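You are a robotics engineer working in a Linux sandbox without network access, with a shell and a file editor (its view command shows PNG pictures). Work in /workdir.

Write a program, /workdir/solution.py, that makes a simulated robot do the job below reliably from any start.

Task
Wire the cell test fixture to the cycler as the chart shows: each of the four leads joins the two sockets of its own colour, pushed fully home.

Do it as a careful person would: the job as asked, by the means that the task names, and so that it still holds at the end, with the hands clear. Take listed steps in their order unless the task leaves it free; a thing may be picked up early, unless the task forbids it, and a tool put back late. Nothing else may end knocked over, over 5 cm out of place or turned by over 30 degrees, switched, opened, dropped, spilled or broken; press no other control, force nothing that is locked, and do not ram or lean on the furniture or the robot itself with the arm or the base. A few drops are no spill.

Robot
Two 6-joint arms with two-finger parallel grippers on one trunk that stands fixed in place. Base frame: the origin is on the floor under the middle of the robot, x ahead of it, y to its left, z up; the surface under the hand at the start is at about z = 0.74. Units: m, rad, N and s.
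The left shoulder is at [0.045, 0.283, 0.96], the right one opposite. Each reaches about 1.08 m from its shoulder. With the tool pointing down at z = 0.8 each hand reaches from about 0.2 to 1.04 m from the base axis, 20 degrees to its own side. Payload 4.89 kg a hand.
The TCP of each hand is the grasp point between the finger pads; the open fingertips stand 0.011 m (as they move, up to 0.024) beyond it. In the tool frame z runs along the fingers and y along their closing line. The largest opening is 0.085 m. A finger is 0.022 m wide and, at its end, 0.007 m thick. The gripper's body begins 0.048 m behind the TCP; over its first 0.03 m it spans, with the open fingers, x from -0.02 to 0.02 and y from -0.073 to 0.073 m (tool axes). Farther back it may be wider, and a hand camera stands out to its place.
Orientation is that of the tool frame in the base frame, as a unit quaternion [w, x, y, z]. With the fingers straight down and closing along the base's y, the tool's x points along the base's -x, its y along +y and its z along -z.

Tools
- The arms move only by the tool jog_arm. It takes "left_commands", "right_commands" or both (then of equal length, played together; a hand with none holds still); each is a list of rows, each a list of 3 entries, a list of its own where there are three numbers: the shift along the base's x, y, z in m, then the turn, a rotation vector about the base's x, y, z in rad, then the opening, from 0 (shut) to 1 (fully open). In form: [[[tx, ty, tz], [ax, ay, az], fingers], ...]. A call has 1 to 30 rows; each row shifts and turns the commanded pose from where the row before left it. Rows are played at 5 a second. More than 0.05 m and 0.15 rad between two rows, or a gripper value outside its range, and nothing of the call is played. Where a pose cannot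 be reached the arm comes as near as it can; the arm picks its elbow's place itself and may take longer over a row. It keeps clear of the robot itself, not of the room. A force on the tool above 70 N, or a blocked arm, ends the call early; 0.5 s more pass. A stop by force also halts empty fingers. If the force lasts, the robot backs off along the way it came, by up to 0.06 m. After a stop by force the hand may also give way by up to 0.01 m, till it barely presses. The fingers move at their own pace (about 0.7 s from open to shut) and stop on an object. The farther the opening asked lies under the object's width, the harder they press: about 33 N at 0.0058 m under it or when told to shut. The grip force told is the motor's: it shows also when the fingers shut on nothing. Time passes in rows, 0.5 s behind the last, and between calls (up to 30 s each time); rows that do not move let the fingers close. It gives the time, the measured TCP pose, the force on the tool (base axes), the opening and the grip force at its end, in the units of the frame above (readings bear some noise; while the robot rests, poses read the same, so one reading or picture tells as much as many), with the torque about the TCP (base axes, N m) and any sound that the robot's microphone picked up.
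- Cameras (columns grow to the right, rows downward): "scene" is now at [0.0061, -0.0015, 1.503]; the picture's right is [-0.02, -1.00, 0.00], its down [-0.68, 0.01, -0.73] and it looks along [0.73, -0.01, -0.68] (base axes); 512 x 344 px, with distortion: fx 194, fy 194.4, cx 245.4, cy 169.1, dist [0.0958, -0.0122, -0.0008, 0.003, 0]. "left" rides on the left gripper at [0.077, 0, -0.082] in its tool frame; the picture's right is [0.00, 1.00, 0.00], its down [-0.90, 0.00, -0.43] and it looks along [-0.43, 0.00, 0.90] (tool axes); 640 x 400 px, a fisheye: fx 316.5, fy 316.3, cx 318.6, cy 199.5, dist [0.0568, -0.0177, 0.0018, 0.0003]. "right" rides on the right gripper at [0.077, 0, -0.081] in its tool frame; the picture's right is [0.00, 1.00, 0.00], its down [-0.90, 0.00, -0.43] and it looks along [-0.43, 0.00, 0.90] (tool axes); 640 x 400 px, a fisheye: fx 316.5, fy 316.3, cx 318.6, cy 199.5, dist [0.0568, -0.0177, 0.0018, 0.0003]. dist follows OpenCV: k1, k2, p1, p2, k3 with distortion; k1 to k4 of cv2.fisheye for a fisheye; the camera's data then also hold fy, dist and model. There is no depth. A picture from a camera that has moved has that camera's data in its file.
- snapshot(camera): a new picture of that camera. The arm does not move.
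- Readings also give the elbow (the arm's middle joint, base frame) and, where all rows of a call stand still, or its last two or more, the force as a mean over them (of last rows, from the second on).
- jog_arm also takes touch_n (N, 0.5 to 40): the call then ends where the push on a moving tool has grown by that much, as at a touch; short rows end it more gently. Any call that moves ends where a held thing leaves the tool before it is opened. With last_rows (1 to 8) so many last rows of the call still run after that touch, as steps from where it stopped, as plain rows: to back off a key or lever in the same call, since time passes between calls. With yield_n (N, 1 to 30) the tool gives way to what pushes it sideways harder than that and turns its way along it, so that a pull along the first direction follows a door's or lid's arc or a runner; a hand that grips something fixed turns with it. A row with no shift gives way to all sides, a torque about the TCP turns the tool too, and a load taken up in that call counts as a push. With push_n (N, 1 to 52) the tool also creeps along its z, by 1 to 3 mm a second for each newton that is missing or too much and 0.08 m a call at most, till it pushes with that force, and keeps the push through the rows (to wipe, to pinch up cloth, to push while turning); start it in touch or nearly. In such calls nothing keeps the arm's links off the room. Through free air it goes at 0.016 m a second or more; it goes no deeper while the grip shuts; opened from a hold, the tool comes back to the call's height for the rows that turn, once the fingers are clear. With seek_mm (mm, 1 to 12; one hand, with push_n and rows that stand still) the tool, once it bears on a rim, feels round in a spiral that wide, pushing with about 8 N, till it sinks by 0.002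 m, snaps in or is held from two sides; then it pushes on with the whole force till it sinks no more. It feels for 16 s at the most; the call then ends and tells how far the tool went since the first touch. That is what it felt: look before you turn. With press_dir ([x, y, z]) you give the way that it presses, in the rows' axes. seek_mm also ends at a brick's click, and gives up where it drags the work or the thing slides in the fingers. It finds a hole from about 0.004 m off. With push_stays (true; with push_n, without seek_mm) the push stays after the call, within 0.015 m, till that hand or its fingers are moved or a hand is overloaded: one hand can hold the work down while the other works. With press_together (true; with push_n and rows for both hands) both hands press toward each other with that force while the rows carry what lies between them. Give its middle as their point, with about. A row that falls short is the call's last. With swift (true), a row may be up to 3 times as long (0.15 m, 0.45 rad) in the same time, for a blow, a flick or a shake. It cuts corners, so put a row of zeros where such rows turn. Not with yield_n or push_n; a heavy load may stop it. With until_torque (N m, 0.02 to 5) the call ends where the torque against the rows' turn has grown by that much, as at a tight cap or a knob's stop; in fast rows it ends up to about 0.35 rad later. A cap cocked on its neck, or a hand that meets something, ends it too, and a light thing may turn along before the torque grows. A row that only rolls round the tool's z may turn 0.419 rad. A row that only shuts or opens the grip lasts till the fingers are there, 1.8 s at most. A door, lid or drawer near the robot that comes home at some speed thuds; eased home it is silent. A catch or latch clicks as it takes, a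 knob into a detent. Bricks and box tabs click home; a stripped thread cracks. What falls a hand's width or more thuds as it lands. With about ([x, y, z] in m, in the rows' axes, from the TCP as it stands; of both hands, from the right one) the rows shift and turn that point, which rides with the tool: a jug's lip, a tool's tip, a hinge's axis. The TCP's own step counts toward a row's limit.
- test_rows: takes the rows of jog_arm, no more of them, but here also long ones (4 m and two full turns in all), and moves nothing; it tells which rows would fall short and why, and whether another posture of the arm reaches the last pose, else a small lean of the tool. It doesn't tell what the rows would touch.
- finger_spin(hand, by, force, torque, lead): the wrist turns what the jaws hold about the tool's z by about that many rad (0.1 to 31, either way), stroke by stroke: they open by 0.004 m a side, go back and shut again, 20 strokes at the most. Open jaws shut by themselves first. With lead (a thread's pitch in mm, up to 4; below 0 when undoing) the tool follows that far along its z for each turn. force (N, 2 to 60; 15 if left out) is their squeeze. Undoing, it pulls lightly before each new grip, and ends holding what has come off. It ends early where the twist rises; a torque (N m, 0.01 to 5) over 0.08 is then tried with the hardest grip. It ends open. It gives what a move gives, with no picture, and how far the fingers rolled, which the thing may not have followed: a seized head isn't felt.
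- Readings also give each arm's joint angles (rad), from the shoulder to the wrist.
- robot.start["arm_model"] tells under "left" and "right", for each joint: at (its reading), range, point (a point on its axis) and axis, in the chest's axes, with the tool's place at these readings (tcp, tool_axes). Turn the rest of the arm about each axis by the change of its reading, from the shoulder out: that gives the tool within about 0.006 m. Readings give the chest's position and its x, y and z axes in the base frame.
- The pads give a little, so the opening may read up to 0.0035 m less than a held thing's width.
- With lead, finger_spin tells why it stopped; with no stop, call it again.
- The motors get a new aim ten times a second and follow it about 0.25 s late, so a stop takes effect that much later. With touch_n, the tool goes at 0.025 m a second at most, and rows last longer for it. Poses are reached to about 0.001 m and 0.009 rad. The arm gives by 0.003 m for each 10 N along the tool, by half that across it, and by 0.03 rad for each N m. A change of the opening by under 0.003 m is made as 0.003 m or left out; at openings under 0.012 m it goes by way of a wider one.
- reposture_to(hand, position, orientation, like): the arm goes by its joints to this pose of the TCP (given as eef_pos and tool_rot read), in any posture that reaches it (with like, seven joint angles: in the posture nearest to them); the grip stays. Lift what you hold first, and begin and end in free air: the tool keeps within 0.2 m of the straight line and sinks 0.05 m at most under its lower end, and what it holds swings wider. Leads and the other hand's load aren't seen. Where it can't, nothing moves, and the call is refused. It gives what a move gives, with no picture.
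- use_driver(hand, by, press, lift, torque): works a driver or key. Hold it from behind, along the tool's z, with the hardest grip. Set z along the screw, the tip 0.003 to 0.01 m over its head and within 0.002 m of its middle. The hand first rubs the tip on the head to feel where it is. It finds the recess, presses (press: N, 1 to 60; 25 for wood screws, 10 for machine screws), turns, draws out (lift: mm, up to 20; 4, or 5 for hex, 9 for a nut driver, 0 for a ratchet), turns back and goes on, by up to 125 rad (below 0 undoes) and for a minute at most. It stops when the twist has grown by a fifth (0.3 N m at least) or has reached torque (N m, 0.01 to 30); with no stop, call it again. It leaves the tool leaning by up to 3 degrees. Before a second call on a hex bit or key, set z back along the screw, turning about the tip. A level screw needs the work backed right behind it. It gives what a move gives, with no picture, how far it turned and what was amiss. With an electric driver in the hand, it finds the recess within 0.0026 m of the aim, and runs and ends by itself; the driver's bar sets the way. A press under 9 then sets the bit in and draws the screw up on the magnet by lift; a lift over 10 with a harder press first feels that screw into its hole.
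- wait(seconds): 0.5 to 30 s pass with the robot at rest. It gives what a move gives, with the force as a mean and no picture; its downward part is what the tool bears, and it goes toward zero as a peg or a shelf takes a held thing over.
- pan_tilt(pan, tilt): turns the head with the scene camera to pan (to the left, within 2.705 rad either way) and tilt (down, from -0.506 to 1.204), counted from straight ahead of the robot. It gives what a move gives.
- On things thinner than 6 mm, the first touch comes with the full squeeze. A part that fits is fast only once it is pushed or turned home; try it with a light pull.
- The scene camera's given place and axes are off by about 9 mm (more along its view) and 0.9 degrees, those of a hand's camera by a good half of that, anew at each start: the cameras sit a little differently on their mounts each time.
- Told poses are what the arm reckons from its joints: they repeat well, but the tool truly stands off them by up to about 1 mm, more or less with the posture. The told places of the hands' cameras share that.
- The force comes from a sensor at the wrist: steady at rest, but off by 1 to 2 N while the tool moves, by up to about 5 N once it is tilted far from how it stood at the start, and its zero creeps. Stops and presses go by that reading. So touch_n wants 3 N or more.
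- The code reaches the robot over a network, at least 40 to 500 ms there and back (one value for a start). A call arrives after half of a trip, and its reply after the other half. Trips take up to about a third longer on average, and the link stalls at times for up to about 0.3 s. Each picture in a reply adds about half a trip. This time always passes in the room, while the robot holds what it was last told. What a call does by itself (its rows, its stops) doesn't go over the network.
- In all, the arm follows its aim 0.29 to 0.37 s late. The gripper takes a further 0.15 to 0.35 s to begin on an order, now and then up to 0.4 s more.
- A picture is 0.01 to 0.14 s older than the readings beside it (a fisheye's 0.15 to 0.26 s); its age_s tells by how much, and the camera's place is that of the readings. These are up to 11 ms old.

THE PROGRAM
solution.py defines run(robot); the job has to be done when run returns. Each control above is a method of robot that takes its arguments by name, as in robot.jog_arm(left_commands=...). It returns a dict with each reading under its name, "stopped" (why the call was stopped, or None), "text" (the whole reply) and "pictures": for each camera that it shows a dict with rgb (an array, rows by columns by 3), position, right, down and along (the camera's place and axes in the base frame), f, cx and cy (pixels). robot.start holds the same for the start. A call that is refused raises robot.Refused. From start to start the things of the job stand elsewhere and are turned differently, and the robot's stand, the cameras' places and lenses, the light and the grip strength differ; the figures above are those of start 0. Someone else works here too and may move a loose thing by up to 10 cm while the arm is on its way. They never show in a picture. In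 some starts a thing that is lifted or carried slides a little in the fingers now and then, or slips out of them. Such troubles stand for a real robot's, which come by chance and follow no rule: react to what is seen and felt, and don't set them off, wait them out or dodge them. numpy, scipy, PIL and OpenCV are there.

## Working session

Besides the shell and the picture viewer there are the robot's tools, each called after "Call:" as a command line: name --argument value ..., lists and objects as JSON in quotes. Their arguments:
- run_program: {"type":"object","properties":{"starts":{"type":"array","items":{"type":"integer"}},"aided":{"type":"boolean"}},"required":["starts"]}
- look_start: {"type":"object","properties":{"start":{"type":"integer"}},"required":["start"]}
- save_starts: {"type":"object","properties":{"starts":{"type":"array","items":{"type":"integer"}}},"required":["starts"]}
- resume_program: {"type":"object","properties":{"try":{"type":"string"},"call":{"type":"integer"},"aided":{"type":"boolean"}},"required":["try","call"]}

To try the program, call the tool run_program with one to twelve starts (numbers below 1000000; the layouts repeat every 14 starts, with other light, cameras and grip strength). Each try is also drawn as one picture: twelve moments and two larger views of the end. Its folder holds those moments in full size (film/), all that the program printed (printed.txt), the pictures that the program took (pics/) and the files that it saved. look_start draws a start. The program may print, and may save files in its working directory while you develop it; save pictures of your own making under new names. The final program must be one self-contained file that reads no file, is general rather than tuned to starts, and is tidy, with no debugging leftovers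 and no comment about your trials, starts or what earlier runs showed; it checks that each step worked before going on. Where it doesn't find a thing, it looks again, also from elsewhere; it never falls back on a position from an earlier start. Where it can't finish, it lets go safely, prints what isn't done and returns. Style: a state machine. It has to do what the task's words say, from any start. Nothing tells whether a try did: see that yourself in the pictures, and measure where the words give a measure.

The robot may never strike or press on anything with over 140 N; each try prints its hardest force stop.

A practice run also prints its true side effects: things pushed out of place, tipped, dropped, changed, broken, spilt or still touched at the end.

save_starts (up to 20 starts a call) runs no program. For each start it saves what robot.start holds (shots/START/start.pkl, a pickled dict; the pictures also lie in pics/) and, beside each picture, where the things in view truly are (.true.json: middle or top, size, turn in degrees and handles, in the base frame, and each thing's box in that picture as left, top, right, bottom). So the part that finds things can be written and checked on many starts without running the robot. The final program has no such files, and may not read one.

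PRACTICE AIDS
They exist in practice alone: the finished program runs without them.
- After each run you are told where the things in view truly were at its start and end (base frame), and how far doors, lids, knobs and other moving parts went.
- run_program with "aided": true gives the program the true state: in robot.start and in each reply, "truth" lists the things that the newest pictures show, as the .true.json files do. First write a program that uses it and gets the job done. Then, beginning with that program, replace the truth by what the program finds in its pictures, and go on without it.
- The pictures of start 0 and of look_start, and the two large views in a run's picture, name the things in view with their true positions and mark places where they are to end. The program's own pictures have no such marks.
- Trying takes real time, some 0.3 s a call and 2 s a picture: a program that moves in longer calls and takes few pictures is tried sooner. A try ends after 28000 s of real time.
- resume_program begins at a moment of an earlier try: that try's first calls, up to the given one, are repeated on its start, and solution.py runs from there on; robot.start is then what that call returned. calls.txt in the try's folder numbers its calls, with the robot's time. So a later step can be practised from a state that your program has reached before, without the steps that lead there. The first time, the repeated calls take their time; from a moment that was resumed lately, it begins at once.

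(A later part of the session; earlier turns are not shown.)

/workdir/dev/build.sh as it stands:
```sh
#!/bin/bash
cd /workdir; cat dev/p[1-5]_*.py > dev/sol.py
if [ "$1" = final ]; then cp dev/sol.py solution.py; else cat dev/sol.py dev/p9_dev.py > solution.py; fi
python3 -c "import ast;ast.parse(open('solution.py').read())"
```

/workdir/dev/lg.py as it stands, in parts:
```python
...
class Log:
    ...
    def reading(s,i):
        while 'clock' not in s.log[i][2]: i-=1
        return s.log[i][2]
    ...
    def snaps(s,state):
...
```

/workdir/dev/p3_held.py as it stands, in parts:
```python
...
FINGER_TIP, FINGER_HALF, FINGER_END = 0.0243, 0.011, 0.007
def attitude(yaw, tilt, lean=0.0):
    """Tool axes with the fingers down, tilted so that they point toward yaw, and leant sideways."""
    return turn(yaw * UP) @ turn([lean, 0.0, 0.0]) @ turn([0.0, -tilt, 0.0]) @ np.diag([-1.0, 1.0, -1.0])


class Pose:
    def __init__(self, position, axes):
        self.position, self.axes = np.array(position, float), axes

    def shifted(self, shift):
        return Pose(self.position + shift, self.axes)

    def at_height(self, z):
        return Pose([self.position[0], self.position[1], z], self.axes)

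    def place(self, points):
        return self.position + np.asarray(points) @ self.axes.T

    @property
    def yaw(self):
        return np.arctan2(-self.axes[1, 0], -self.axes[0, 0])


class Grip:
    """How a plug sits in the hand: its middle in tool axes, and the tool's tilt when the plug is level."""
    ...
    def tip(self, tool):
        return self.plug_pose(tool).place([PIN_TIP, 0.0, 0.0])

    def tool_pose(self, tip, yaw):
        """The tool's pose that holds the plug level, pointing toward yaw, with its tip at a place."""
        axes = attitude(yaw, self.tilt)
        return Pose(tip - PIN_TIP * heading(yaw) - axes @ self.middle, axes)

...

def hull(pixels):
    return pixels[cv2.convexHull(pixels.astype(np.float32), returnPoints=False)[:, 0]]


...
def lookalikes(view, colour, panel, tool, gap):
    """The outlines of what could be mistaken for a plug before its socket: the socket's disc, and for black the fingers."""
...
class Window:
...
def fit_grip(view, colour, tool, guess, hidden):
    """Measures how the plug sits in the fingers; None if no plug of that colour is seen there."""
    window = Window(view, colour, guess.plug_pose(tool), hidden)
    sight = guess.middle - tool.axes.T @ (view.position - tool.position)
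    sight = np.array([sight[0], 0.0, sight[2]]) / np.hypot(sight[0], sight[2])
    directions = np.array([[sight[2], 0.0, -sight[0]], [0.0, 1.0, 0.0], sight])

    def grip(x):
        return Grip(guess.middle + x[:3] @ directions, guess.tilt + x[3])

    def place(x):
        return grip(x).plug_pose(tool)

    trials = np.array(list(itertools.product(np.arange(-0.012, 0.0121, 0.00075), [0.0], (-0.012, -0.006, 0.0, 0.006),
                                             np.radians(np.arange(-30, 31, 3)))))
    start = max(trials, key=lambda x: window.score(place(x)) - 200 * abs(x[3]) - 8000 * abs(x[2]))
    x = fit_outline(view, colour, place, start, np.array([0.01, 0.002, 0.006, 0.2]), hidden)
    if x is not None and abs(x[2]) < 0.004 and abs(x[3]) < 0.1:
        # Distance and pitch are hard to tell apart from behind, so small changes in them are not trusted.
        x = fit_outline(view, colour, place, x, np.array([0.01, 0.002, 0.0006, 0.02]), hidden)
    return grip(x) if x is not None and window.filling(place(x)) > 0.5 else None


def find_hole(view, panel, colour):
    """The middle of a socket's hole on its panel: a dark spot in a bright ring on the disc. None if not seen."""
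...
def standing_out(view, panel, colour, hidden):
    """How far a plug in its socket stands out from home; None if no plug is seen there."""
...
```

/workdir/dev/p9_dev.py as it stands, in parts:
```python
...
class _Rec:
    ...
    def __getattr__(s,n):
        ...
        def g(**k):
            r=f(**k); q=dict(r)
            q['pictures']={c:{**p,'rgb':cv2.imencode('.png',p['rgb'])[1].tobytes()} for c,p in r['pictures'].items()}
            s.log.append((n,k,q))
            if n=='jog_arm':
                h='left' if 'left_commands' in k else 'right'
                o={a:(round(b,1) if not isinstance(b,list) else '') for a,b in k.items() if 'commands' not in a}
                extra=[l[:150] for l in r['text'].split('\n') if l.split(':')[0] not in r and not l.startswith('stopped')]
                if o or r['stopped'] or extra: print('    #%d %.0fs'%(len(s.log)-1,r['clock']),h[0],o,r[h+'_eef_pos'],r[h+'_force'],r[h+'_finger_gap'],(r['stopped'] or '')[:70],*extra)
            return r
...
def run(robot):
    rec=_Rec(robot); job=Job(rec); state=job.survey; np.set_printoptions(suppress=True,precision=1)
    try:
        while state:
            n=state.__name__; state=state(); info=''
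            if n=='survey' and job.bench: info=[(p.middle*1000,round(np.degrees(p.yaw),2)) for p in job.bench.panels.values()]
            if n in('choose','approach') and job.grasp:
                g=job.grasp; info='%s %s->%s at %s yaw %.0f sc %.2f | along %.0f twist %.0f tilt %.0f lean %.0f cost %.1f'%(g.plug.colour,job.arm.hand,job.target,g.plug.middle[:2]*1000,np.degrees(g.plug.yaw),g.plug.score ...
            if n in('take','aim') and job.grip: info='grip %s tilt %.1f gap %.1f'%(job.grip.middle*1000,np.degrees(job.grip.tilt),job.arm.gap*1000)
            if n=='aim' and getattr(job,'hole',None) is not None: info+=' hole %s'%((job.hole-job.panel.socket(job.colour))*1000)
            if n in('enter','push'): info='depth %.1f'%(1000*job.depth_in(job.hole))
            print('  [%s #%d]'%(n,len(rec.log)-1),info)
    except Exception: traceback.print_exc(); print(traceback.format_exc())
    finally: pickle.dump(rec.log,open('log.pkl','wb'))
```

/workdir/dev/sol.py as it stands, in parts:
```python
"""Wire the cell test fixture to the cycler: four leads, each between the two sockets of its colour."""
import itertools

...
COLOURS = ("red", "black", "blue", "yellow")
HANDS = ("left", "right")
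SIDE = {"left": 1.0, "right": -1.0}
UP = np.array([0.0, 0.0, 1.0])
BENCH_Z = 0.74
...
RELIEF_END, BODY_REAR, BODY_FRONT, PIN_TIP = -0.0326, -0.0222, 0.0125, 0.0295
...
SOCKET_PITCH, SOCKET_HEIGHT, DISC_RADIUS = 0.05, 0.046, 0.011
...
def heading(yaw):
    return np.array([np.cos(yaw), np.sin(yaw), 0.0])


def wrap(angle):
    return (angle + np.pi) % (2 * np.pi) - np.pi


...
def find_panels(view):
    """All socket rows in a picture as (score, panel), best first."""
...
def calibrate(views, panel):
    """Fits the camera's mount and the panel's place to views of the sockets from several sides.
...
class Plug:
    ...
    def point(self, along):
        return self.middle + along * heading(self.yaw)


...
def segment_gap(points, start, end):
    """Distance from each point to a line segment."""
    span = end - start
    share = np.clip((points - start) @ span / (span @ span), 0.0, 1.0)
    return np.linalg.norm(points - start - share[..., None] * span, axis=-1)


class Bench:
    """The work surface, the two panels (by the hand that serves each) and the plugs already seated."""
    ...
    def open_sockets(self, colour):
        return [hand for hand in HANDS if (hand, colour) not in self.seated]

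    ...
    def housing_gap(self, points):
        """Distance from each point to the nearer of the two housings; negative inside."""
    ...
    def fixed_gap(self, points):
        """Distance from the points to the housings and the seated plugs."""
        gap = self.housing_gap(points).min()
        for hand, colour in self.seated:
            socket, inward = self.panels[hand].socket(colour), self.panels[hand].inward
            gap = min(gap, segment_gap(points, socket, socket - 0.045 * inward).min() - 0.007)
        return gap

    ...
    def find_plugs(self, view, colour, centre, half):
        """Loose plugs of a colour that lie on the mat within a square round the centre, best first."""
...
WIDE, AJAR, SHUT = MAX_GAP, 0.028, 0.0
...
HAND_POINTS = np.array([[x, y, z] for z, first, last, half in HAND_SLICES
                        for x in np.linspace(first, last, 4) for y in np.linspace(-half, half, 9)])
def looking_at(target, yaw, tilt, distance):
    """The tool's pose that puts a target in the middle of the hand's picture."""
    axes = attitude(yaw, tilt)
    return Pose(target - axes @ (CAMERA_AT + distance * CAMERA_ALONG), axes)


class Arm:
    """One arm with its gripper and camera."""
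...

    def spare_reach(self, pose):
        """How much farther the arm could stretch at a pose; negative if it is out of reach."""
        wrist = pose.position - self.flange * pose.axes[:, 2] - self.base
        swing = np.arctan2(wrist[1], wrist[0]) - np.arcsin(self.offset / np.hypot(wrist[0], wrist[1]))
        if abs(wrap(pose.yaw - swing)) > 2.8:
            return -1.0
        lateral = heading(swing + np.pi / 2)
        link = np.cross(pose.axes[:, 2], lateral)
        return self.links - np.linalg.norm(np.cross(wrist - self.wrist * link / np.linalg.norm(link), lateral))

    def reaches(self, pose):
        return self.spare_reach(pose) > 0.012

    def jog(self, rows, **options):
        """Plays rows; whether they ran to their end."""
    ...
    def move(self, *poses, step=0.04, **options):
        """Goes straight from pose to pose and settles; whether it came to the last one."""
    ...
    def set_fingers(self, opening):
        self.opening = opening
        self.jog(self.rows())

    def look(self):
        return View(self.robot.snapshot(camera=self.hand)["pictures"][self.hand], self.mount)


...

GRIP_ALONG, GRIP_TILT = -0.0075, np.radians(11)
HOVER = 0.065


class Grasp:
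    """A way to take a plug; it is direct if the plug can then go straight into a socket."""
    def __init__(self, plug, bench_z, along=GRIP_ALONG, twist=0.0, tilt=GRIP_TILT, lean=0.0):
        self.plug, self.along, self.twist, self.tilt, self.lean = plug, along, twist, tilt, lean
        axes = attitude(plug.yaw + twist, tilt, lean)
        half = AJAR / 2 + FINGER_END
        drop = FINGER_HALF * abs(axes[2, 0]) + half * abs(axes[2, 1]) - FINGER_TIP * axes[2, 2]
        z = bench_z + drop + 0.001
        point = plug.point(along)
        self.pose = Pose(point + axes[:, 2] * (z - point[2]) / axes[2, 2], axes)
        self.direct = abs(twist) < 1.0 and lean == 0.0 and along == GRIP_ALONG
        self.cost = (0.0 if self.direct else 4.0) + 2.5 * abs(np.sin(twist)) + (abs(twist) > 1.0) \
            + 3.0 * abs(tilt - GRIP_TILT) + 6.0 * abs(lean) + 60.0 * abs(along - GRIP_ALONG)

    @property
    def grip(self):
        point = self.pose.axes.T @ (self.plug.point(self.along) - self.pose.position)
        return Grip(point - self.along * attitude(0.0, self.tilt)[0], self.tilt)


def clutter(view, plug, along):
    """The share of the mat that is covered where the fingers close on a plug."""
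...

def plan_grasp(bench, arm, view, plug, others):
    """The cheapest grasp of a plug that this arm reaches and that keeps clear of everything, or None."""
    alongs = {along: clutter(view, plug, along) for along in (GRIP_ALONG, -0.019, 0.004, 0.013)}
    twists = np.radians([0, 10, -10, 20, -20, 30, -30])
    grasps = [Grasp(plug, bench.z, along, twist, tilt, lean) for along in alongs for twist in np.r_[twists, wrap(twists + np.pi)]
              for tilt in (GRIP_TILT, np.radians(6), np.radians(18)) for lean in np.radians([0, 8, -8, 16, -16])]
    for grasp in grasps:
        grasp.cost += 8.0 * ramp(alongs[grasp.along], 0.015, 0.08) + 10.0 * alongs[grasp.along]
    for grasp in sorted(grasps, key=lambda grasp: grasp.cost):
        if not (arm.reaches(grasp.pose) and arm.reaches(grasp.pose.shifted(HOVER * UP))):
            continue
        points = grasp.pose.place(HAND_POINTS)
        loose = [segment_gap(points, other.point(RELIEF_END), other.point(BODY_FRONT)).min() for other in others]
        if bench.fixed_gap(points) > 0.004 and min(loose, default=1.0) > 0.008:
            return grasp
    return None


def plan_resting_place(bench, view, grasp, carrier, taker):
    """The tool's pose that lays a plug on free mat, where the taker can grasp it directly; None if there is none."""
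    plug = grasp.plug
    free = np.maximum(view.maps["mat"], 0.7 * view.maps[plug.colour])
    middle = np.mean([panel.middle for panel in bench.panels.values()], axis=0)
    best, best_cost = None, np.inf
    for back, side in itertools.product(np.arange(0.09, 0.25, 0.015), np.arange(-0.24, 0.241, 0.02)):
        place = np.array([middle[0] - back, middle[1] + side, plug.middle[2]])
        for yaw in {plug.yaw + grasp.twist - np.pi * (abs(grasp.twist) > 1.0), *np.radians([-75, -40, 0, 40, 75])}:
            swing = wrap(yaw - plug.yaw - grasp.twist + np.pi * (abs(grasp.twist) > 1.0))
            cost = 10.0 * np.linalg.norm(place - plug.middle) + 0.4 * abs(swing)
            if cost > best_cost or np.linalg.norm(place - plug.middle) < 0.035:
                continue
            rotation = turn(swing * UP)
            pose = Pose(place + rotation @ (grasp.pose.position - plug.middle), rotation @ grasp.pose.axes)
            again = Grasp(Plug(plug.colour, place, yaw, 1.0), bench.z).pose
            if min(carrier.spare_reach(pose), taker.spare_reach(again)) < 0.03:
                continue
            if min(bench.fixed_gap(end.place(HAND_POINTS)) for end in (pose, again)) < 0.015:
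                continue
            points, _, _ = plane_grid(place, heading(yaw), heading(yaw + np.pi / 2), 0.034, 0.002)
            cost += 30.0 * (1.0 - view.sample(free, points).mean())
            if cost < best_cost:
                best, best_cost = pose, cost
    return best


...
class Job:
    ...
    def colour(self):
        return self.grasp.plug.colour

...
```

```bash
cd /workdir; python3 - <<'E'
p='/workdir/dev/p3_held.py'; s=open(p).read()
s=s.replace("np.array([0.01, 0.002, 0.0006, 0.02])","np.array([0.01, 0.002, 0.0006, 0.035])")
a=s.index("    @property\n    def overhang"); b=s.index("def hull(pixels)")
s=s[:a].rstrip()+"\n\n\n"+s[b:]
open(p,'w').write(s)

p='/workdir/dev/p4_motion.py'; s=open(p).read()
s=s.replace('''    def spare_reach(self, pose):''','''    @property
    def torque(self):
        return np.array(self.reading[f"{self.hand}_torque"])

    def spare_reach(self, pose):''')
s=s.replace('''GRIP_ALONG, GRIP_TILT = -0.0075, np.radians(11)
HOVER = 0.065
''','''GRIP_ALONG, GRIP_TILT = -0.0075, np.radians(11)
USUAL_GRIP = Grip([-0.0075, 0.0, 0.022], GRIP_TILT)
HOVER = 0.065
CLEAN = 0.02
''')
s=s.replace('''+ 6.0 * abs(lean) + 60.0 * abs(along - GRIP_ALONG)

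''','''+ 6.0 * abs(lean) + 60.0 * abs(along - GRIP_ALONG)
        self.cluttered, self.landing, self.retreat = False, self.pose, 0.0

    def slid(self, distance):
        """The grasp's pose, moved along the plug toward its pin."""
        return self.pose.shifted(distance * heading(self.plug.yaw))

''')
a=s.index("def plan_grasp("); b=s.index("def plan_resting_place(")
s=s[:a]+'''def plan_grasp(bench, arm, view, plug, others, tries):
    """The cheapest grasp of a plug that this arm reaches and that keeps clear of everything, or None.

    Where a cord crosses the plug, the fingers land on free mat ahead or behind and comb the cord away;
    a cord over the pin is shed by drawing the plug back before it is lifted. Each further try lands elsewhere.
    """
    def has_room(pose):
        if not (arm.reaches(pose) and arm.reaches(pose.shifted(HOVER * UP))):
            return False
        points = pose.place(HAND_POINTS)
        loose = [segment_gap(points, other.point(RELIEF_END), other.point(BODY_FRONT)).min() for other in others]
        return bench.fixed_gap(points) > 0.004 and min(loose, default=1.0) > 0.008

    twists = np.radians([0, 10, -10, 20, -20, 30, -30])
    grasps = [Grasp(plug, bench.z, along, twist, tilt, lean) for along in (GRIP_ALONG, -0.019, 0.004)
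              for twist in np.r_[twists, wrap(twists + np.pi)]
              for tilt in (GRIP_TILT, np.radians(6), np.radians(18)) for lean in np.radians([0, 8, -8, 16, -16])]
    grasp = next((grasp for grasp in sorted(grasps, key=lambda grasp: grasp.cost) if has_room(grasp.pose)), None)
    if grasp is None:
        return None
    slide = 0.0
    grasp.cluttered = clutter(view, plug, grasp.along) > CLEAN
    if grasp.cluttered:
        slides = [0.0] + [slide for slide in np.arange(-0.04, 0.061, 0.01) if abs(slide) > 0.005 and has_room(grasp.slid(slide))]
        slides.sort(key=lambda slide: clutter(view, plug, grasp.along + slide) + max(0.6 * slide, -1.5 * slide))
        slide = slides[2 * tries % len(slides)]
        grasp.landing = grasp.slid(slide)
        grasp.cost += 3.0
    if (slide < 0 or clutter(view, plug, 0.018) > CLEAN) and has_room(grasp.slid(-0.035)) \\
            and bench.housing_gap(plug.point(RELIEF_END - 0.05)) > 0:
        grasp.retreat = 0.035
    return grasp


'''+s[b:]
open(p,'w').write(s)
E
cat > dev/p5_job.py <<'E'


# ---------------------------------------------------------------- the job

PIN_LENGTH = PIN_TIP - BODY_FRONT
STANDOFF = 0.025
PUSH_FORCES = (22, 30, 30, 30, 30, 30, 34, 38)
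FREE_MOMENT = 0.2
MAX_PICKS, MAX_AIMS, MAX_RESEATS = 40, 6, 6


class Job:
    """The state machine: each state is a method that returns the next one, or None at the end."""

    def __init__(self, robot):
        self.arms = {hand: Arm(robot, hand) for hand in HANDS}
        self.arm = self.arms["right"]
        self.bench = self.overview = None
        self.colour = self.target = None
        self.grasp = self.grip = self.hole = self.unloaded = self.out = None
        self.picks = self.empty_looks = self.aims = 0
        self.failures = []
        self.reseats = collections.Counter()
        self.unchecked, self.not_home = set(), set()

    def run(self):
        state = self.survey
        while state:
            state = state()

    # -- helpers

    @property
    def panel(self):
        return self.bench.panels[self.target]

    def height(self, above):
        return (self.bench.z if self.bench else BENCH_Z) + above

    def travel(self, pose):
        return self.arm.travel(pose, self.height(0.135))

    def park(self, arm):
        if not arm.parked:
            arm.parked = arm.travel(Pose([0.47, 0.47 * SIDE[arm.hand], self.height(0.26)], attitude(0.0, 0.0)), self.height(0.135))

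    def use(self, hand):
        """Gives the room over the bench to one arm."""
        for arm in self.arms.values():
            if arm.hand != hand:
                self.park(arm)
        self.arm = self.arms[hand]

    def fail(self, reason):
        """Notes a failed pick, so that the next choice prefers another plug or another way."""
        print(f"{self.colour} plug: {reason}")
        self.failures.append(self.grasp.plug)

    def tries(self, plug):
        return sum(other.colour == plug.colour and np.linalg.norm(other.middle - plug.middle) < 0.02 for other in self.failures)

    def plan(self, arm, view, plug, plugs):
        return plan_grasp(self.bench, arm, view, plug, [other for other in plugs if other is not plug], self.tries(plug))

    def loose_plugs(self, view, centre, half):
        return [plug for colour in COLOURS if self.bench.open_sockets(colour) for plug in self.bench.find_plugs(view, colour, centre, half)]

    def holds_plug(self):
        return 0.011 < self.arm.gap < 0.0148

    def holds_plug_askew(self):
        """Whether the fingers hold a plug by its corners, or together with a cord."""
        return 0.0148 <= self.arm.gap < 0.0215

    def at_socket(self, grip, out):
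        """The tool's pose that holds a plug so far out from home."""
        return grip.tool_pose(self.hole + (PIN_LENGTH - out) * self.panel.inward, self.panel.yaw)

    def depth_in(self):
        """How deep the pin's tip is in the socket, by the arm's reading."""
        return (self.grip.tip(self.arm.pose) - self.hole) @ self.panel.inward

    def binding(self, pivot):
        """The moment with which the socket tries to turn the pin into line."""
        arm, inward = self.arm, self.panel.inward
        force, torque = self.unloaded
        moment = arm.torque - torque - np.cross(pivot - arm.pose.position, arm.force - force)
        return moment - (moment @ inward) * inward

    # -- states

    def survey(self):
        """Each hand finds its panel, and calibrates its camera on the sockets."""
        panels = {}
        for hand in HANDS:
            self.use(hand)
            for side, back in ((0.15, 0.0), (0.25, 0.08), (0.05, 0.08), (0.15, -0.06)):
                self.travel(looking_at(np.array([0.87 - back, SIDE[hand] * side, self.height(SOCKET_HEIGHT)]), 0.0, np.radians(28), 0.42))
                rows = [panel for _, panel in find_panels(self.arm.look())]
                if len(rows) < 2:
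                    continue
                panel = max(rows, key=lambda row: SIDE[hand] * row.middle[1])
                views = []
                for yaw, tilt, distance in ((0, 30, 0.32), (-40, 25, 0.23), (0, 8, 0.23), (0, 33, 0.21), (40, 25, 0.23)):
                    self.arm.move(looking_at(panel.middle, panel.yaw + np.radians(yaw), np.radians(tilt), distance))
                    views.append(self.arm.look())
                result = calibrate(views, panel)
                if result:
                    self.arm.mount, panels[hand] = result
                    break
            else:
                print(f"The sockets on the {hand} were not found.")
                return self.finish
        self.bench = Bench(panels)
        return self.choose

    def choose(self):
        """Looks over the bench and picks the next plug, its socket and the hand that takes it."""
        if len(self.bench.seated) == 2 * len(COLOURS) or self.picks >= MAX_PICKS or self.empty_looks >= 6:
            return self.inspect
        if self.empty_looks:
            self.use(HANDS[self.empty_looks % 2])
        middle = np.mean([panel.middle for panel in self.bench.panels.values()], axis=0)
        side = SIDE[self.arm.hand] * (0.05 + 0.09 * (self.empty_looks // 2))
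        centre = np.array([middle[0] - 0.09, middle[1] + side, self.bench.z])
        self.travel(looking_at(centre, 0.0, np.radians(5), 0.38))
        self.arm.set_fingers(WIDE)
        view = self.overview = self.arm.look()
        plugs = self.loose_plugs(view, middle - [0.1, 0.0, 0.0], 0.48)
        options = []
        for plug, arm in itertools.product(plugs, self.arms.values()):
            grasp = self.plan(arm, view, plug, plugs)
            if grasp is None:
                continue
            wanted = self.bench.open_sockets(plug.colour)
            target = arm.hand if arm.hand in wanted else wanted[0]
            relay = 4.0 if target != arm.hand and grasp.direct else 0.0
            order = 60.0 * self.bench.depth(plug.middle) - 3.0 * (len(wanted) == 1) - 3.0 * arm.spare_reach(grasp.pose)
            options.append((grasp.cost + relay + 5.0 * self.tries(plug) + order, arm.hand, target, grasp))
        if not options:
            self.empty_looks += 1
            return self.choose
        self.empty_looks = 0
        self.picks += 1
        _, hand, self.target, self.grasp = min(options, key=lambda option: option[0])
        self.colour = self.grasp.plug.colour
        self.use(hand)
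        return self.approach

    def approach(self):
        """Hovers over the plug and corrects the grasp from close by, until plug and hand agree."""
        self.arm.opening = AJAR
        for attempt in range(4):
            hover = self.grasp.pose.shifted(HOVER * UP)
            if not (self.travel(hover) if attempt == 0 else self.arm.move(hover)):
                self.fail("its place was not reached")
                return self.choose
            view, old = self.arm.look(), self.grasp.plug
            plugs = self.loose_plugs(view, old.middle, 0.07)
            same = [plug for plug in plugs if plug.colour == old.colour and np.linalg.norm(plug.middle - old.middle) < 0.02]
            if not same:
                self.fail("it is not where it was seen")
                return self.choose
            grasp = self.plan(self.arm, view, same[0], plugs)
            if grasp is None:
                self.fail("there is no room for the fingers")
                return self.choose
            swing = Rotation.from_matrix(grasp.pose.axes @ self.grasp.pose.axes.T).magnitude()
            self.grasp = grasp
            if swing < 0.4:
                break
        return self.take

    def take(self):
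        """Lowers the fingers to the bench beside the plug and shuts them, above any cord that lies there."""
        arm, grasp = self.arm, self.grasp
        self.unchecked = set(self.bench.seated)
        arm.move(grasp.landing.shifted(HOVER * UP), grasp.landing.shifted(0.02 * UP), step=0.02)
        arm.move(grasp.landing.shifted(-0.0035 * UP), step=0.003, touch_n=4)
        offset = arm.pose.position - grasp.landing.position
        if offset[2] > 0.005 or np.linalg.norm(offset[:2]) > 0.004:
            self.fail("the fingers met something above the bench")
            return self.choose
        raised = max(offset[2] + 0.0012, 0.0035 if grasp.cluttered else -np.inf)
        if grasp.landing is grasp.pose:
            arm.jog(arm.rows((raised - offset[2]) * UP))
        else:
            arm.move(grasp.landing.shifted(raised * UP), grasp.pose.shifted(raised * UP), step=0.005, touch_n=6)
        arm.set_fingers(SHUT)
        if self.holds_plug_askew() and raised < 0.003:
            arm.set_fingers(AJAR)
            arm.jog(arm.rows((0.004 - raised) * UP))
            arm.set_fingers(SHUT)
        if not (self.holds_plug() or self.holds_plug_askew()):
            self.fail(f"the fingers shut to {1000 * arm.gap:.1f} mm")
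            arm.set_fingers(AJAR)
            return self.choose
        self.grip, self.aims = grasp.grip, 0
        self.grip.middle += arm.pose.axes.T @ ((grasp.pose.position[2] - arm.pose.position[2]) * UP)
        if grasp.retreat:
            arm.move(arm.pose.shifted(0.002 * UP - grasp.retreat * heading(grasp.plug.yaw)), touch_n=9)
        return self.carry if grasp.direct and self.target == arm.hand and self.holds_plug() else self.relay

    def carry_to(self, pose):
        """Lifts the plug a little, keeps it off the panels and lowers it to a pose; stops if the lead pulls."""
        cruise = self.height(0.095)
        lifted = self.arm.pose.at_height(cruise)
        back = max(0.0, 0.075 - self.bench.depth(lifted.position))
        way = [lifted] + ([lifted.shifted(-back * self.panel.inward)] if back > 0.005 else [])
        return self.arm.move(*way, pose.at_height(cruise), pose, touch_n=9)

    def relay(self):
        """Lays the plug where the hand that serves its socket can grasp it well."""
        if self.arm.gap > 0.002:
            pose = plan_resting_place(self.bench, self.overview, self.grasp, self.arm, self.arms[self.target])
            if pose is None:
                self.fail("there is no free place for it")
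            elif not self.carry_to(pose.shifted(0.016 * UP)):
                self.fail("the carry ended early")
        return self.set_down

    def set_down(self):
        """Lowers whatever the fingers hold to the bench, and lets go."""
        arm = self.arm
        if arm.gap > 0.002:
            here = arm.pose
            if here.position[2] > self.height(0.05):
                here = here.shifted(-max(0.0, 0.085 - self.bench.depth(here.position)) * self.panel.inward)
                arm.move(here, touch_n=9)
            arm.move(here.at_height(self.height(0.02)), step=0.004, touch_n=4)
        arm.set_fingers(AJAR)
        return self.choose

    def carry(self):
        """Brings the plug before its socket."""
        self.hole = self.panel.socket(self.colour)
        if self.carry_to(self.at_socket(self.grip, PIN_LENGTH + STANDOFF)) and self.holds_plug():
            return self.aim
        self.fail("the carry ended early")
        return self.set_down

    def aim(self):
        """Measures the plug in the fingers and the hole in one picture, and lines them up."""
        arm, panel = self.arm, self.panel
        self.aims += 1
        view = arm.look()
        hidden = lookalikes(view, self.colour, panel, arm.pose, arm.gap)
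        grip = fit_grip(view, self.colour, arm.pose, self.grip, hidden) if self.holds_plug() else None
        if grip is None or self.aims > MAX_AIMS:
            self.fail("it is not seen in the fingers" if grip is None else "it does not go in")
            return self.relay
        hole = find_hole(view, panel, self.colour)
        self.grip, self.hole = grip, panel.socket(self.colour) if hole is None else hole
        home = self.at_socket(grip, 0.0)
        if self.bench.housing_gap(home.place(HAND_POINTS)).min() < 0.001 or not arm.reaches(home) \
                or abs(grip.tilt - GRIP_TILT) > np.radians(22) or grip.middle[2] > FINGER_TIP + 0.005:
            self.fail("it has slid too far in the fingers")
            return self.relay
        pose = self.at_socket(grip, PIN_LENGTH + STANDOFF)
        swing = Rotation.from_matrix(pose.axes @ arm.pose.axes.T).magnitude()
        if self.aims < MAX_AIMS and (swing > 0.08 or np.linalg.norm(pose.position - arm.pose.position) > 0.005):
            arm.move(pose, touch_n=9)
            return self.aim
        return self.enter

    def enter(self):
        """Feeds the pin into the hole with a light push, feeling round for it if it meets the rim."""
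        arm, inward = self.arm, self.panel.inward
        near = self.at_socket(self.grip, PIN_LENGTH + 0.005)
        arm.move(near, step=0.008, touch_n=9)
        if np.linalg.norm(arm.pose.position - near.position) > 0.0005:
            arm.move(near, touch_n=9)
        self.unloaded = arm.force, arm.torque
        arm.jog(arm.rows(0.013 * inward, step=0.0015), touch_n=10)
        if self.depth_in() < 0.005 and self.holds_plug():
            arm.jog(arm.rows() * 3, push_n=12, seek_mm=3 + self.aims, press_dir=inward.tolist())
        if self.depth_in() > 0.003 and self.holds_plug():
            return self.push
        print(f"{self.colour} plug: the pin missed the hole")
        return self.withdraw

    def push(self):
        """Pushes the plug home, turning it the way the socket asks wherever it binds."""
        arm, inward = self.arm, self.panel.inward
        rotation = Rotation.from_matrix(self.at_socket(self.grip, 0.0).axes @ arm.pose.axes.T).as_rotvec()
        for force in PUSH_FORCES:
            before = self.depth_in()
            pivot = self.hole + 0.5 * before * inward
            rows = arm.rows(rotation=rotation / 2) * 2 + arm.rows() * 3
            arm.jog(rows, push_n=force, press_dir=inward.tolist(), about=(pivot - arm.pose.position).tolist())
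            moment, depth = self.binding(pivot), self.depth_in()
            rotation = np.radians(2) * np.clip(moment / 0.4, -1.0, 1.0) * (np.abs(moment) > FREE_MOMENT)
            settled = force > PUSH_FORCES[0] and depth - before < 0.0006 and not rotation.any()
            if arm.gap < 0.011 or depth > PIN_LENGTH + 0.005 or (settled and depth > PIN_LENGTH - 0.0035):
                break
        if arm.gap > 0.011 and depth < PIN_LENGTH - 0.007:
            print(f"{self.colour} plug: it does not go deeper")
            return self.withdraw
        arm.set_fingers(AJAR)
        arm.move(arm.pose.shifted(0.02 * UP), self.above_socket(), step=0.02)
        return self.check

    def withdraw(self):
        """Draws the plug straight back, to aim anew."""
        self.bench.seated.discard((self.target, self.colour))
        self.arm.move(self.arm.pose.shifted(-(STANDOFF + self.depth_in()) * self.panel.inward), step=0.005)
        return self.aim

    def above_socket(self):
        return self.at_socket(USUAL_GRIP, 0.004).shifted(0.025 * UP)

    def check(self):
        """Looks at a released plug: it is home, stands out, or is not in its socket."""
        arm, socket = self.arm, (self.target, self.colour)
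        view = arm.look()
        self.out = standing_out(view, self.panel, self.colour, lookalikes(view, self.colour, self.panel, arm.pose, arm.gap))
        self.unchecked.discard(socket)
        self.not_home.discard(socket)
        if self.out is None:
            print(f"{self.colour} plug: it is not in its socket on the {self.target}")
            self.bench.seated.discard(socket)
            return self.choose
        self.bench.seated.add(socket)
        if self.out > (0.0022 if self.reseats[socket] else 0.0012):
            print(f"{self.colour} plug: it stands {1000 * self.out:.1f} mm out on the {self.target}")
            if self.reseats[socket] < MAX_RESEATS:
                return self.reseat
            self.not_home.add(socket)
        return self.choose

    def reseat(self):
        """Takes hold of a plug that stands out, to push it again or, every third time, to put it in afresh."""
        arm, socket = self.arm, (self.target, self.colour)
        self.reseats[socket] += 1
        self.unchecked = set(self.bench.seated)
        self.grip, self.aims = USUAL_GRIP, 0
        pose = self.at_socket(self.grip, self.out)
        if arm.move(pose.shifted(0.02 * UP), pose, step=0.005, touch_n=6):
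            self.unloaded = arm.force, arm.torque
            arm.set_fingers(SHUT)
            if arm.gap > 0.011:
                return self.push if self.reseats[socket] % 3 else self.withdraw
            arm.set_fingers(AJAR)
        arm.move(self.above_socket())
        return self.check

    def inspect(self):
        """Visits each plug that may have been disturbed since it was last checked."""
        waiting = self.unchecked & self.bench.seated
        if not waiting:
            return self.finish
        self.target, self.colour = min(waiting, key=lambda socket: (socket[0] != self.arm.hand, self.bench.panels[socket[0]].socket(socket[1])[1]))
        self.use(self.target)
        self.arm.opening, self.hole = AJAR, self.panel.socket(self.colour)
        self.travel(self.above_socket())
        return self.check

    def finish(self):
        """Lets go, clears the bench of both hands and reports."""
        for arm in (self.arm, *self.arms.values()):
            if arm.opening == SHUT:
                arm.set_fingers(AJAR)
            self.park(arm)
        home = self.bench.seated - self.not_home if self.bench else set()
        missing = [f"{colour} on the {hand}" for colour in COLOURS for hand in HANDS if (hand, colour) not in home]
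        print("Not done: " + ", ".join(missing) + "." if missing else "All four leads are plugged in and pushed home.")


def run(robot):
    Job(robot).run()
E
sed -i 's/^import itertools/import collections\nimport itertools/; /from scipy import ndimage/d' dev/p1_vision.py
python3 - <<'E'
p='/workdir/dev/p9_dev.py'; s=open(p).read()
s=s.replace("cost %.1f'%(","cost %.1f clut %d land %.0f retreat %.0f'%(").replace("g.cost)","g.cost,g.cluttered,1000*(g.landing.position-g.pose.position)@heading(g.plug.yaw),1000*g.retreat)")
s=s.replace("job.depth_in(job.hole))","job.depth_in()) if job.unloaded else ''\n            if n=='check': info='%s %s out %s'%(job.colour,job.target,job.out and round(1000*job.out,1))")
s=s.replace("r[h+'_force'],r[h+'_finger_gap']","r[h+'_force'],*([r[h+'_torque'],'tilt %.1f'%np.degrees(np.arcsin(Rotation.from_quat(np.roll(r[h+'_tool_rot'],-1)).as_matrix()[0,2]))] if 'push_n' in k else []),r[h+'_finger_gap']")
s=s.replace("(r['stopped'] or '')[:70]","(r['stopped'] or '').replace('the force on the tool changed by as much as was asked','touch').split(';')[0][11:90]")
open(p,'w').write(s)
E
dev/build.sh; cat dev/t6.py; grep -n ndimage dev/sol.py
```

```text
from sol import *
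import pickle,json,time,types
np.set_printoptions(suppress=True,precision=1,linewidth=150)
PX={0:(.845,.155),1:(.845,.205),2:(.895,.205),3:(.895,.205),4:(.845,.105),5:(.895,.105),6:(.845,.255),7:(.845,.105),8:(.845,.255),9:(.895,.205),10:(.845,.155),11:(.895,.105),12:(.895,.155),13:(.845,.155)}
class V:
    maps={'mat':None}
import sol; sol.clutter=lambda *a:0.0
for s in range(14):
    st=pickle.load(open(f'../shots/{s}/start.pkl','rb')); rb=types.SimpleNamespace(start=st)
    arms={h:Arm(rb,h) for h in HANDS}; x,y=PX[s]
    b=Bench({'left':Panel([x,y,.786],0,COLOURS),'right':Panel([x,y-.31,.786],0,COLOURS)})
    plugs=[Plug(t['name'].split()[0],np.array(t['centre']),wrap(np.radians(t['yaw']+90)),1) for t in json.load(open(f'../shots/{s}/pics/000_scene.true.json'))['things'] if 'plug' in t['name']]
    o=[];t=time.time()
    for p in plugs:
        r=[]
        for h in HANDS:
            g=plan_grasp(b,arms[h],None,p,[q for q in plugs if q is not p])
            r.append('X' if g is None else 'ok' if g.cost<.01 else '%s%d/%d/%d'%('' if g.direct else 'R',*np.round(np.degrees([g.twist,g.tilt,g.lean]))))
        o.append(p.colour[:3]+' '+','.join(r))
    g=Grasp(plugs[0],.74).grip
    print(s,' | '.join(o),'spare',[round(1000*min(arms[h].spare_reach(g.tool_pose(b.panels[h].slot(i)+[.02,0,0],0)) for i in range(4))) for h in HANDS],round(time.time()-t,1))
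print(g.middle*1000,g.overhang)
```

```bash
cd /workdir/dev; sed -i 's/\[q for q in plugs if q is not p\])/[q for q in plugs if q is not p],0)/; s/,g.overhang//' t6.py; python3 t6.py; cat > t13.py <<'E'
from lg import *
import time
L=Log(sys.argv[1])
for i,col,tg,g in L.snaps('choose')[:int(sys.argv[2])]:
    v=L.view(i); b=L.bench; T=[x for x in L.log[i][2].get('truth',[]) if 'plug' in x['name']]
    b.seated={(('left' if x['centre'][1]>np.mean([p.middle[1] for p in b.panels.values()]) else 'right'),x['name'].split()[0]) for x in T if x['centre'][2]>.78}
    mid=np.mean([p.middle for p in b.panels.values()],0); t0=time.time()
    P=[p for c in COLOURS if b.open_sockets(c) for p in b.find_plugs(v,c,mid-[.1,0,0],.48)]; o=[]
    for p in P:
        t=min(T,key=lambda x:np.linalg.norm(p.middle-x['centre'])+(x['name'].split()[0]!=p.colour))
        o.append('%s %.2f d%.0f a%.0f'%(p.colour[:3],p.score,1000*np.linalg.norm((p.middle-t['centre'])[:2]),np.degrees(wrap(p.yaw-np.radians(t['yaw']+90)))))
    print(i,'loose',sum(x['centre'][2]<.78 for x in T),'found',len(P),' | '.join(o),'%.1fs'%(time.time()-t0))
E
python3 t13.py 007_start0 7
```

```text
0 blu ok,ok | blu ok,ok | red ok,ok | red ok,ok | yel ok,ok | yel ok,ok | bla ok,ok | bla ok,ok spare [130, 129] 0.2
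1 blu ok,ok | blu ok,ok | red ok,30/18/0 | red 20/18/0,R0/6/16 | yel ok,ok | yel ok,ok | bla ok,ok | bla ok,ok spare [150, 106] 0.3
2 blu ok,ok | blu ok,ok | red ok,ok | red ok,R0/11/8 | yel ok,ok | yel ok,ok | bla -10/6/0,ok | bla R-180/18/0,ok spare [102, 62] 0.2
3 blu ok,ok | blu ok,ok | red ok,ok | red ok,ok | yel ok,ok | yel ok,ok | bla ok,ok | bla -30/18/0,ok spare [103, 62] 0.3
4 blu ok,ok | blu ok,ok | red ok,ok | red ok,ok | yel ok,ok | yel ok,ok | bla R-180/18/0,-20/6/0 | bla R-160/18/0,R-150/18/0 spare [106, 150] 0.4
5 blu ok,ok | blu ok,ok | red ok,ok | red R0/11/16,R0/11/16 | yel ok,ok | yel ok,ok | bla ok,ok | bla -30/11/0,ok spare [62, 102] 0.3
6 blu ok,ok | blu ok,0/6/0 | red ok,R-180/11/0 | red R0/11/16,R150/18/0 | yel ok,ok | yel ok,ok | bla ok,ok | bla ok,ok spare [167, 81] 0.3
7 blu ok,ok | blu ok,ok | red ok,ok | red 10/18/0,10/18/0 | yel 0/6/0,ok | yel R-180/11/0,ok | bla 0/6/0,ok | bla R-180/11/0,ok spare [106, 149] 0.3
8 blu ok,ok | blu ok,ok | red ok,R-180/11/0 | red R0/11/0,R-180/11/0 | yel ok,ok | yel ok,ok | bla ok,ok | bla R-20/18/-16,R-20/18/-16 spare [167, 81] 0.5
9 blu ok,ok | blu ok,20/11/0 | red 10/6/0,R-180/11/0 | red R20/11/8,R-170/6/-8 | yel ok,ok | yel ok,ok | bla 0/6/0,ok | bla R0/6/-16,R0/6/-16 spare [102, 62] 0.4
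10 blu ok,ok | blu ok,ok | red ok,ok | red ok,ok | yel ok,ok | yel ok,ok | bla ok,ok | bla ok,ok spare [130, 130] 0.3
11 blu ok,ok | blu ok,ok | red ok,ok | red ok,ok | yel ok,ok | yel ok,ok | bla R-180/18/0,ok | bla R-150/18/0,R0/6/-16 spare [62, 102] 0.3
12 blu ok,ok | blu ok,ok | red 0/6/0,R-180/11/0 | red R150/11/0,R150/11/0 | yel ok,ok | yel ok,ok | bla -20/6/0,ok | bla R-180/11/0,ok spare [83, 83] 0.3
13 blu ok,ok | blu ok,ok | red ok,ok | red ok,ok | yel ok,ok | yel ok,ok | bla 0/6/0,ok | bla R-10/11/-8,-10/18/0 spare [129, 129] 0.3
[-7.4  0.  22.8]
28 loose 8 found 8 red 1.12 d2 a0 | red 1.12 d2 a0 | bla 1.04 d1 a-1 | bla 1.02 d2 a-2 | blu 1.11 d2 a1 | blu 1.10 d2 a1 | yel 1.07 d2 a0 | yel 1.05 d1 a-1 2.2s
49 loose 7 found 7 red 1.12 d2 a0 | red 1.11 d3 a0 | bla 1.04 d2 a0 | blu 1.11 d2 a1 | blu 1.10 d2 a1 | yel 1.05 d2 a0 | yel 1.05 d2 a-1 2.0s
68 loose 6 found 6 red 1.13 d1 a0 | red 1.12 d2 a0 | blu 1.11 d2 a1 | blu 1.08 d2 a1 | yel 1.05 d2 a0 | yel 1.03 d2 a-1 1.6s
82 loose 6 found 6 red 1.10 d2 a0 | red 1.04 d2 a0 | blu 1.10 d2 a1 | blu 1.08 d2 a1 | yel 1.04 d2 a-1 | yel 1.03 d2 a0 1.8s
103 loose 5 found 5 red 1.06 d2 a2 | red 1.00 d5 a0 | blu 1.12 d2 a1 | blu 1.11 d2 a1 | yel 1.07 d2 a0 1.7s
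118 loose 5 found 5 red 1.03 d2 a1 | red 0.89 d3 a-2 | blu 1.10 d2 a-1 | blu 1.10 d2 a1 | yel 0.96 d1 a1 2.3s
132 loose 5 found 5 red 1.04 d2 a0 | red 0.84 d2 a-0 | blu 1.12 d2 a1 | blu 1.09 d2 a1 | yel 0.94 d2 a-0 2.3s
```

Call:
run_program --starts '[0,9]' --aided true

```text
start 0: the program ran to its end; ended at 486 s after 220 calls; force stops 0; side effects: none; picture: runs/011_start0/film.png
truly, at the start (base frame, m): blue test lead middle [0.63, 0.27, 0.742]; blue banana plug middle [0.605, 0.093, 0.746], turned 179.0 degrees; blue banana plug middle [0.649, 0.093, 0.746], turned 179.0 degrees; red test lead middle [0.769, 0.241, 0.743]; red banana plug middle [0.695, 0.091, 0.746], turned 143.0 degrees; red banana plug middle [0.73, 0.065, 0.746], turned 143.0 degrees; yellow test lead middle [0.676, -0.219, 0.742]; yellow banana plug middle [0.622, -0.047, 0.746], turned 10.0 degrees; yellow banana plug middle [0.666, -0.042, 0.746], turned 9.0 degrees; black test lead middle [0.707, -0.249, 0.745]; black banana plug middle [0.72, -0.069, 0.746], turned -9.0 degrees; black banana plug middle [0.76, -0.082, 0.746], turned -15.0 degrees
truly, at the end (base frame, m): blue test lead middle [0.672, -0.028, 0.756]; blue banana plug middle [0.832, 0.08, 0.786], turned -90.0 degrees; red test lead middle [0.708, 0.064, 0.757]; red banana plug middle [0.832, -0.08, 0.786], turned -90.0 degrees; red banana plug middle [0.832, 0.18, 0.786], turned -89.0 degrees; yellow test lead middle [0.709, 0.006, 0.759]; yellow banana plug middle [0.832, 0.23, 0.786], turned -90.0 degrees; yellow banana plug middle [0.832, -0.13, 0.786], turned -90.0 degrees; black test lead middle [0.742, -0.042, 0.762]; black banana plug middle [0.832, 0.13, 0.786],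 turned -90.0 degrees
rip [-7.1 -0.3 25.5] tilt 10.9 gap 12.8 hole [-0.   0.2  0.2]
    #195 444s r {'touch_n': 9} [0.8007, -0.1802, 0.8105] [-0.4, 0.4, 0.0] 0.0128 
    #196 445s r {'touch_n': 9} [0.7998, -0.1793, 0.8091] [-0.6, 0.1, 0.2] 0.0128 
    #197 448s r {'touch_n': 10} [0.8115, -0.1794, 0.8098] [-5.2, -0.7, 1.4] 0.0128 
  [enter #197] depth 6.1
    #198 449s r {'push_n': 22, 'press_dir': '', 'about': ''} [0.8178, -0.1796, 0.81] [-13.8, -1.0, 2.7] [0.0, 0.12, -0.02] tilt 10.3 0.0128 
    #199 451s r {'push_n': 30, 'press_dir': '', 'about': ''} [0.8237, -0.1795, 0.8097] [-22.4, -2.0, 5.3] [0.01, 0.17, -0.05] tilt 10.1 0.0128 
    #200 453s r {'push_n': 30, 'press_dir': '', 'about': ''} [0.8238, -0.1795, 0.8098] [-30.6, -2.9, 6.9] [-0.01, 0.18, -0.06] tilt 9.9 0.0128 
    #201 454s r {'push_n': 30, 'press_dir': '', 'about': ''} [0.8236, -0.1794, 0.8094] [-30.4, -2.7, 6.4] [0.0, 0.36, -0.06] tilt 10.6 0.0128 
  [push #203] depth 22.6
  [check #204] blue right out -0.7
  [choose #204] blue right->right at [601.   82.6] yaw -65 sc 1.14 | along -8 twist 0 tilt 11 lean 0 cost 3.0 clut 1 land 60 retreat 35
  [inspect #205] 
  [check #206] black right out -0.8
  [choose #206] blue right->right at [601.   82.6] yaw -65 sc 1.14 | along -8 twist 0 tilt 11 lean 0 cost 3.0 clut 1 land 60 retreat 35
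  [inspect #207] 
  [check #208] yellow right out -0.9
  [choose #208] blue right->right at [601.   82.6] yaw -65 sc 1.14 | along -8 twist 0 tilt 11 lean 0 cost 3.0 clut 1 land 60 retreat 35
  [inspect #209] 
  [check #210] red right out -0.7
  [choose #210] blue right->right at [601.   82.6] yaw -65 sc 1.14 | along -8 twist 0 tilt 11 lean 0 cost 3.0 clut 1 land 60 retreat 35
  [inspect #212] 
  [check #213] blue left out -0.4
  [choose #213] blue left->left at [601.   82.6] yaw -65 sc 1.14 | along -8 twist 0 tilt 11 lean 0 cost 3.0 clut 1 land 60 retreat 35
  [inspect #214] 
  [check #215] black left out -0.4
  [choose #215] blue left->left at [601.   82.6] yaw -65 sc 1.14 | along -8 twist 0 tilt 11 lean 0 cost 3.0 clut 1 land 60 retreat 35
  [inspect #216] 
  [check #217] red left out -0.6
  [choose #217] blue left->left at [601.   82.6] yaw -65 sc 1.14 | along -8 twist 0 tilt 11 lean 0 cost 3.0 clut 1 land 60 retreat 35
  [inspect #218] 
  [check #219] yellow left out -0.3
  [choose #219] blue left->left at [601.   82.6] yaw -65 sc 1.14 | along -8 twist 0 tilt 11 lean 0 cost 3.0 clut 1 land 60 retreat 35
  [inspect #219] 
All four leads are plugged in and pushed home.
  [finish #220]

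start 9: the program ran to its end; ended at 497 s after 231 calls; force stops 0; side effects: none; picture: runs/011_start9/film.png
truly, at the start (base frame, m): blue test lead middle [0.61, 0.328, 0.71]; blue banana plug middle [0.684, 0.178, 0.746], turned -147.0 degrees; blue banana plug middle [0.721, 0.203, 0.746], turned -144.0 degrees; red test lead middle [0.85, 0.224, 0.743]; red banana plug middle [0.836, 0.062, 0.746], turned 158.0 degrees; red banana plug middle [0.877, 0.046, 0.746], turned 158.0 degrees; yellow test lead middle [0.684, -0.232, 0.742]; yellow banana plug middle [0.655, -0.055, 0.746], turned 2.0 degrees; yellow banana plug middle [0.699, -0.054, 0.746], turned 2.0 degrees; black test lead middle [0.833, -0.211, 0.743]; black banana plug middle [0.801, -0.048, 0.746], turned 22.0 degrees; black banana plug middle [0.841, -0.031, 0.746], turned 22.0 degrees
truly, at the end (base frame, m): blue test lead middle [0.761, 0.031, 0.762]; blue banana plug middle [0.882, 0.13, 0.786], turned -90.0 degrees; red test lead middle [0.758, 0.125, 0.76]; red banana plug middle [0.882, 0.23, 0.786], turned -90.0 degrees; red banana plug middle [0.882, -0.03, 0.786], turned -90.0 degrees; yellow test lead middle [0.743, 0.079, 0.759]; yellow banana plug middle [0.882, 0.28, 0.786], turned -90.0 degrees; yellow banana plug middle [0.882, -0.08, 0.786], turned -90.0 degrees; black test lead middle [0.75, -0.007, 0.758]; black banana plug middle [0.882, 0.18, 0.786], turned -90.0 degrees
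.6  0.  26.1] tilt 11.0 gap 13.2
    #205 456s l {'touch_n': 9} [0.8288, 0.2787, 0.8099] [0.5, 0.6, -0.1] 0.0132 
  [carry #205] 
  [aim #206] grip [-4.9 -0.5 27.2] tilt 10.3 gap 13.2 hole [0.  0.  0.2]
    #207 458s l {'touch_n': 9} [0.851, 0.2807, 0.8124] [0.0, 0.9, -0.4] 0.0128 
    #208 460s l {'touch_n': 9} [0.8501, 0.2796, 0.8114] [0.1, 0.7, -0.6] 0.0128 
    #209 462s l {'touch_n': 10} [0.8627, 0.2797, 0.8111] [-0.4, -0.5, -3.2] 0.0128 
  [enter #209] depth 7.1
    #210 464s l {'push_n': 22, 'press_dir': '', 'about': ''} [0.8743, 0.2798, 0.8108] [-8.9, 0.3, -1.2] [-0.12, 0.23, -0.05] tilt 10.2 0.0128 
    #211 465s l {'push_n': 30, 'press_dir': '', 'about': ''} [0.8755, 0.2799, 0.8109] [-30.3, 1.0, 2.0] [-0.06, 0.43, -0.08] tilt 9.5 0.0128 
    #212 467s l {'push_n': 30, 'press_dir': '', 'about': ''} [0.8751, 0.2799, 0.8104] [-30.2, 0.6, 2.9] [-0.04, 0.56, -0.08] tilt 10.6 0.0128 
  [push #214] depth 21.0
  [check #215] yellow left out -0.9
  [choose #215] yellow left->left at [698.   -7.3] yaw 75 sc 0.86 | along -8 twist 0 tilt 11 lean 0 cost 3.0 clut 1 land 40 retreat 35
  [inspect #216] 
  [check #217] blue left out 0.1
  [choose #217] yellow left->left at [698.   -7.3] yaw 75 sc 0.86 | along -8 twist 0 tilt 11 lean 0 cost 3.0 clut 1 land 40 retreat 35
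  [inspect #218] 
  [check #219] black left out -0.4
  [choose #219] yellow left->left at [698.   -7.3] yaw 75 sc 0.86 | along -8 twist 0 tilt 11 lean 0 cost 3.0 clut 1 land 40 retreat 35
  [inspect #220] 
  [check #221] red left out 0.1
  [choose #221] yellow left->left at [698.   -7.3] yaw 75 sc 0.86 | along -8 twist 0 tilt 11 lean 0 cost 3.0 clut 1 land 40 retreat 35
  [inspect #223] 
  [check #224] black right out -1.3
  [choose #224] yellow right->right at [698.   -7.3] yaw 75 sc 0.86 | along -8 twist 0 tilt 11 lean 0 cost 3.0 clut 1 land 40 retreat 35
  [inspect #225] 
  [check #226] blue right out -1.5
  [choose #226] yellow right->right at [698.   -7.3] yaw 75 sc 0.86 | along -8 twist 0 tilt 11 lean 0 cost 3.0 clut 1 land 40 retreat 35
  [inspect #227] 
  [check #228] yellow right out -1.3
  [choose #228] yellow right->right at [698.   -7.3] yaw 75 sc 0.86 | along -8 twist 0 tilt 11 lean 0 cost 3.0 clut 1 land 40 retreat 35
  [inspect #229] 
  [check #230] red right out -1.7
  [choose #230] yellow right->right at [698.   -7.3] yaw 75 sc 0.86 | along -8 twist 0 tilt 11 lean 0 cost 3.0 clut 1 land 40 retreat 35
  [inspect #230] 
All four leads are plugged in and pushed home.
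  [finish #231]
```

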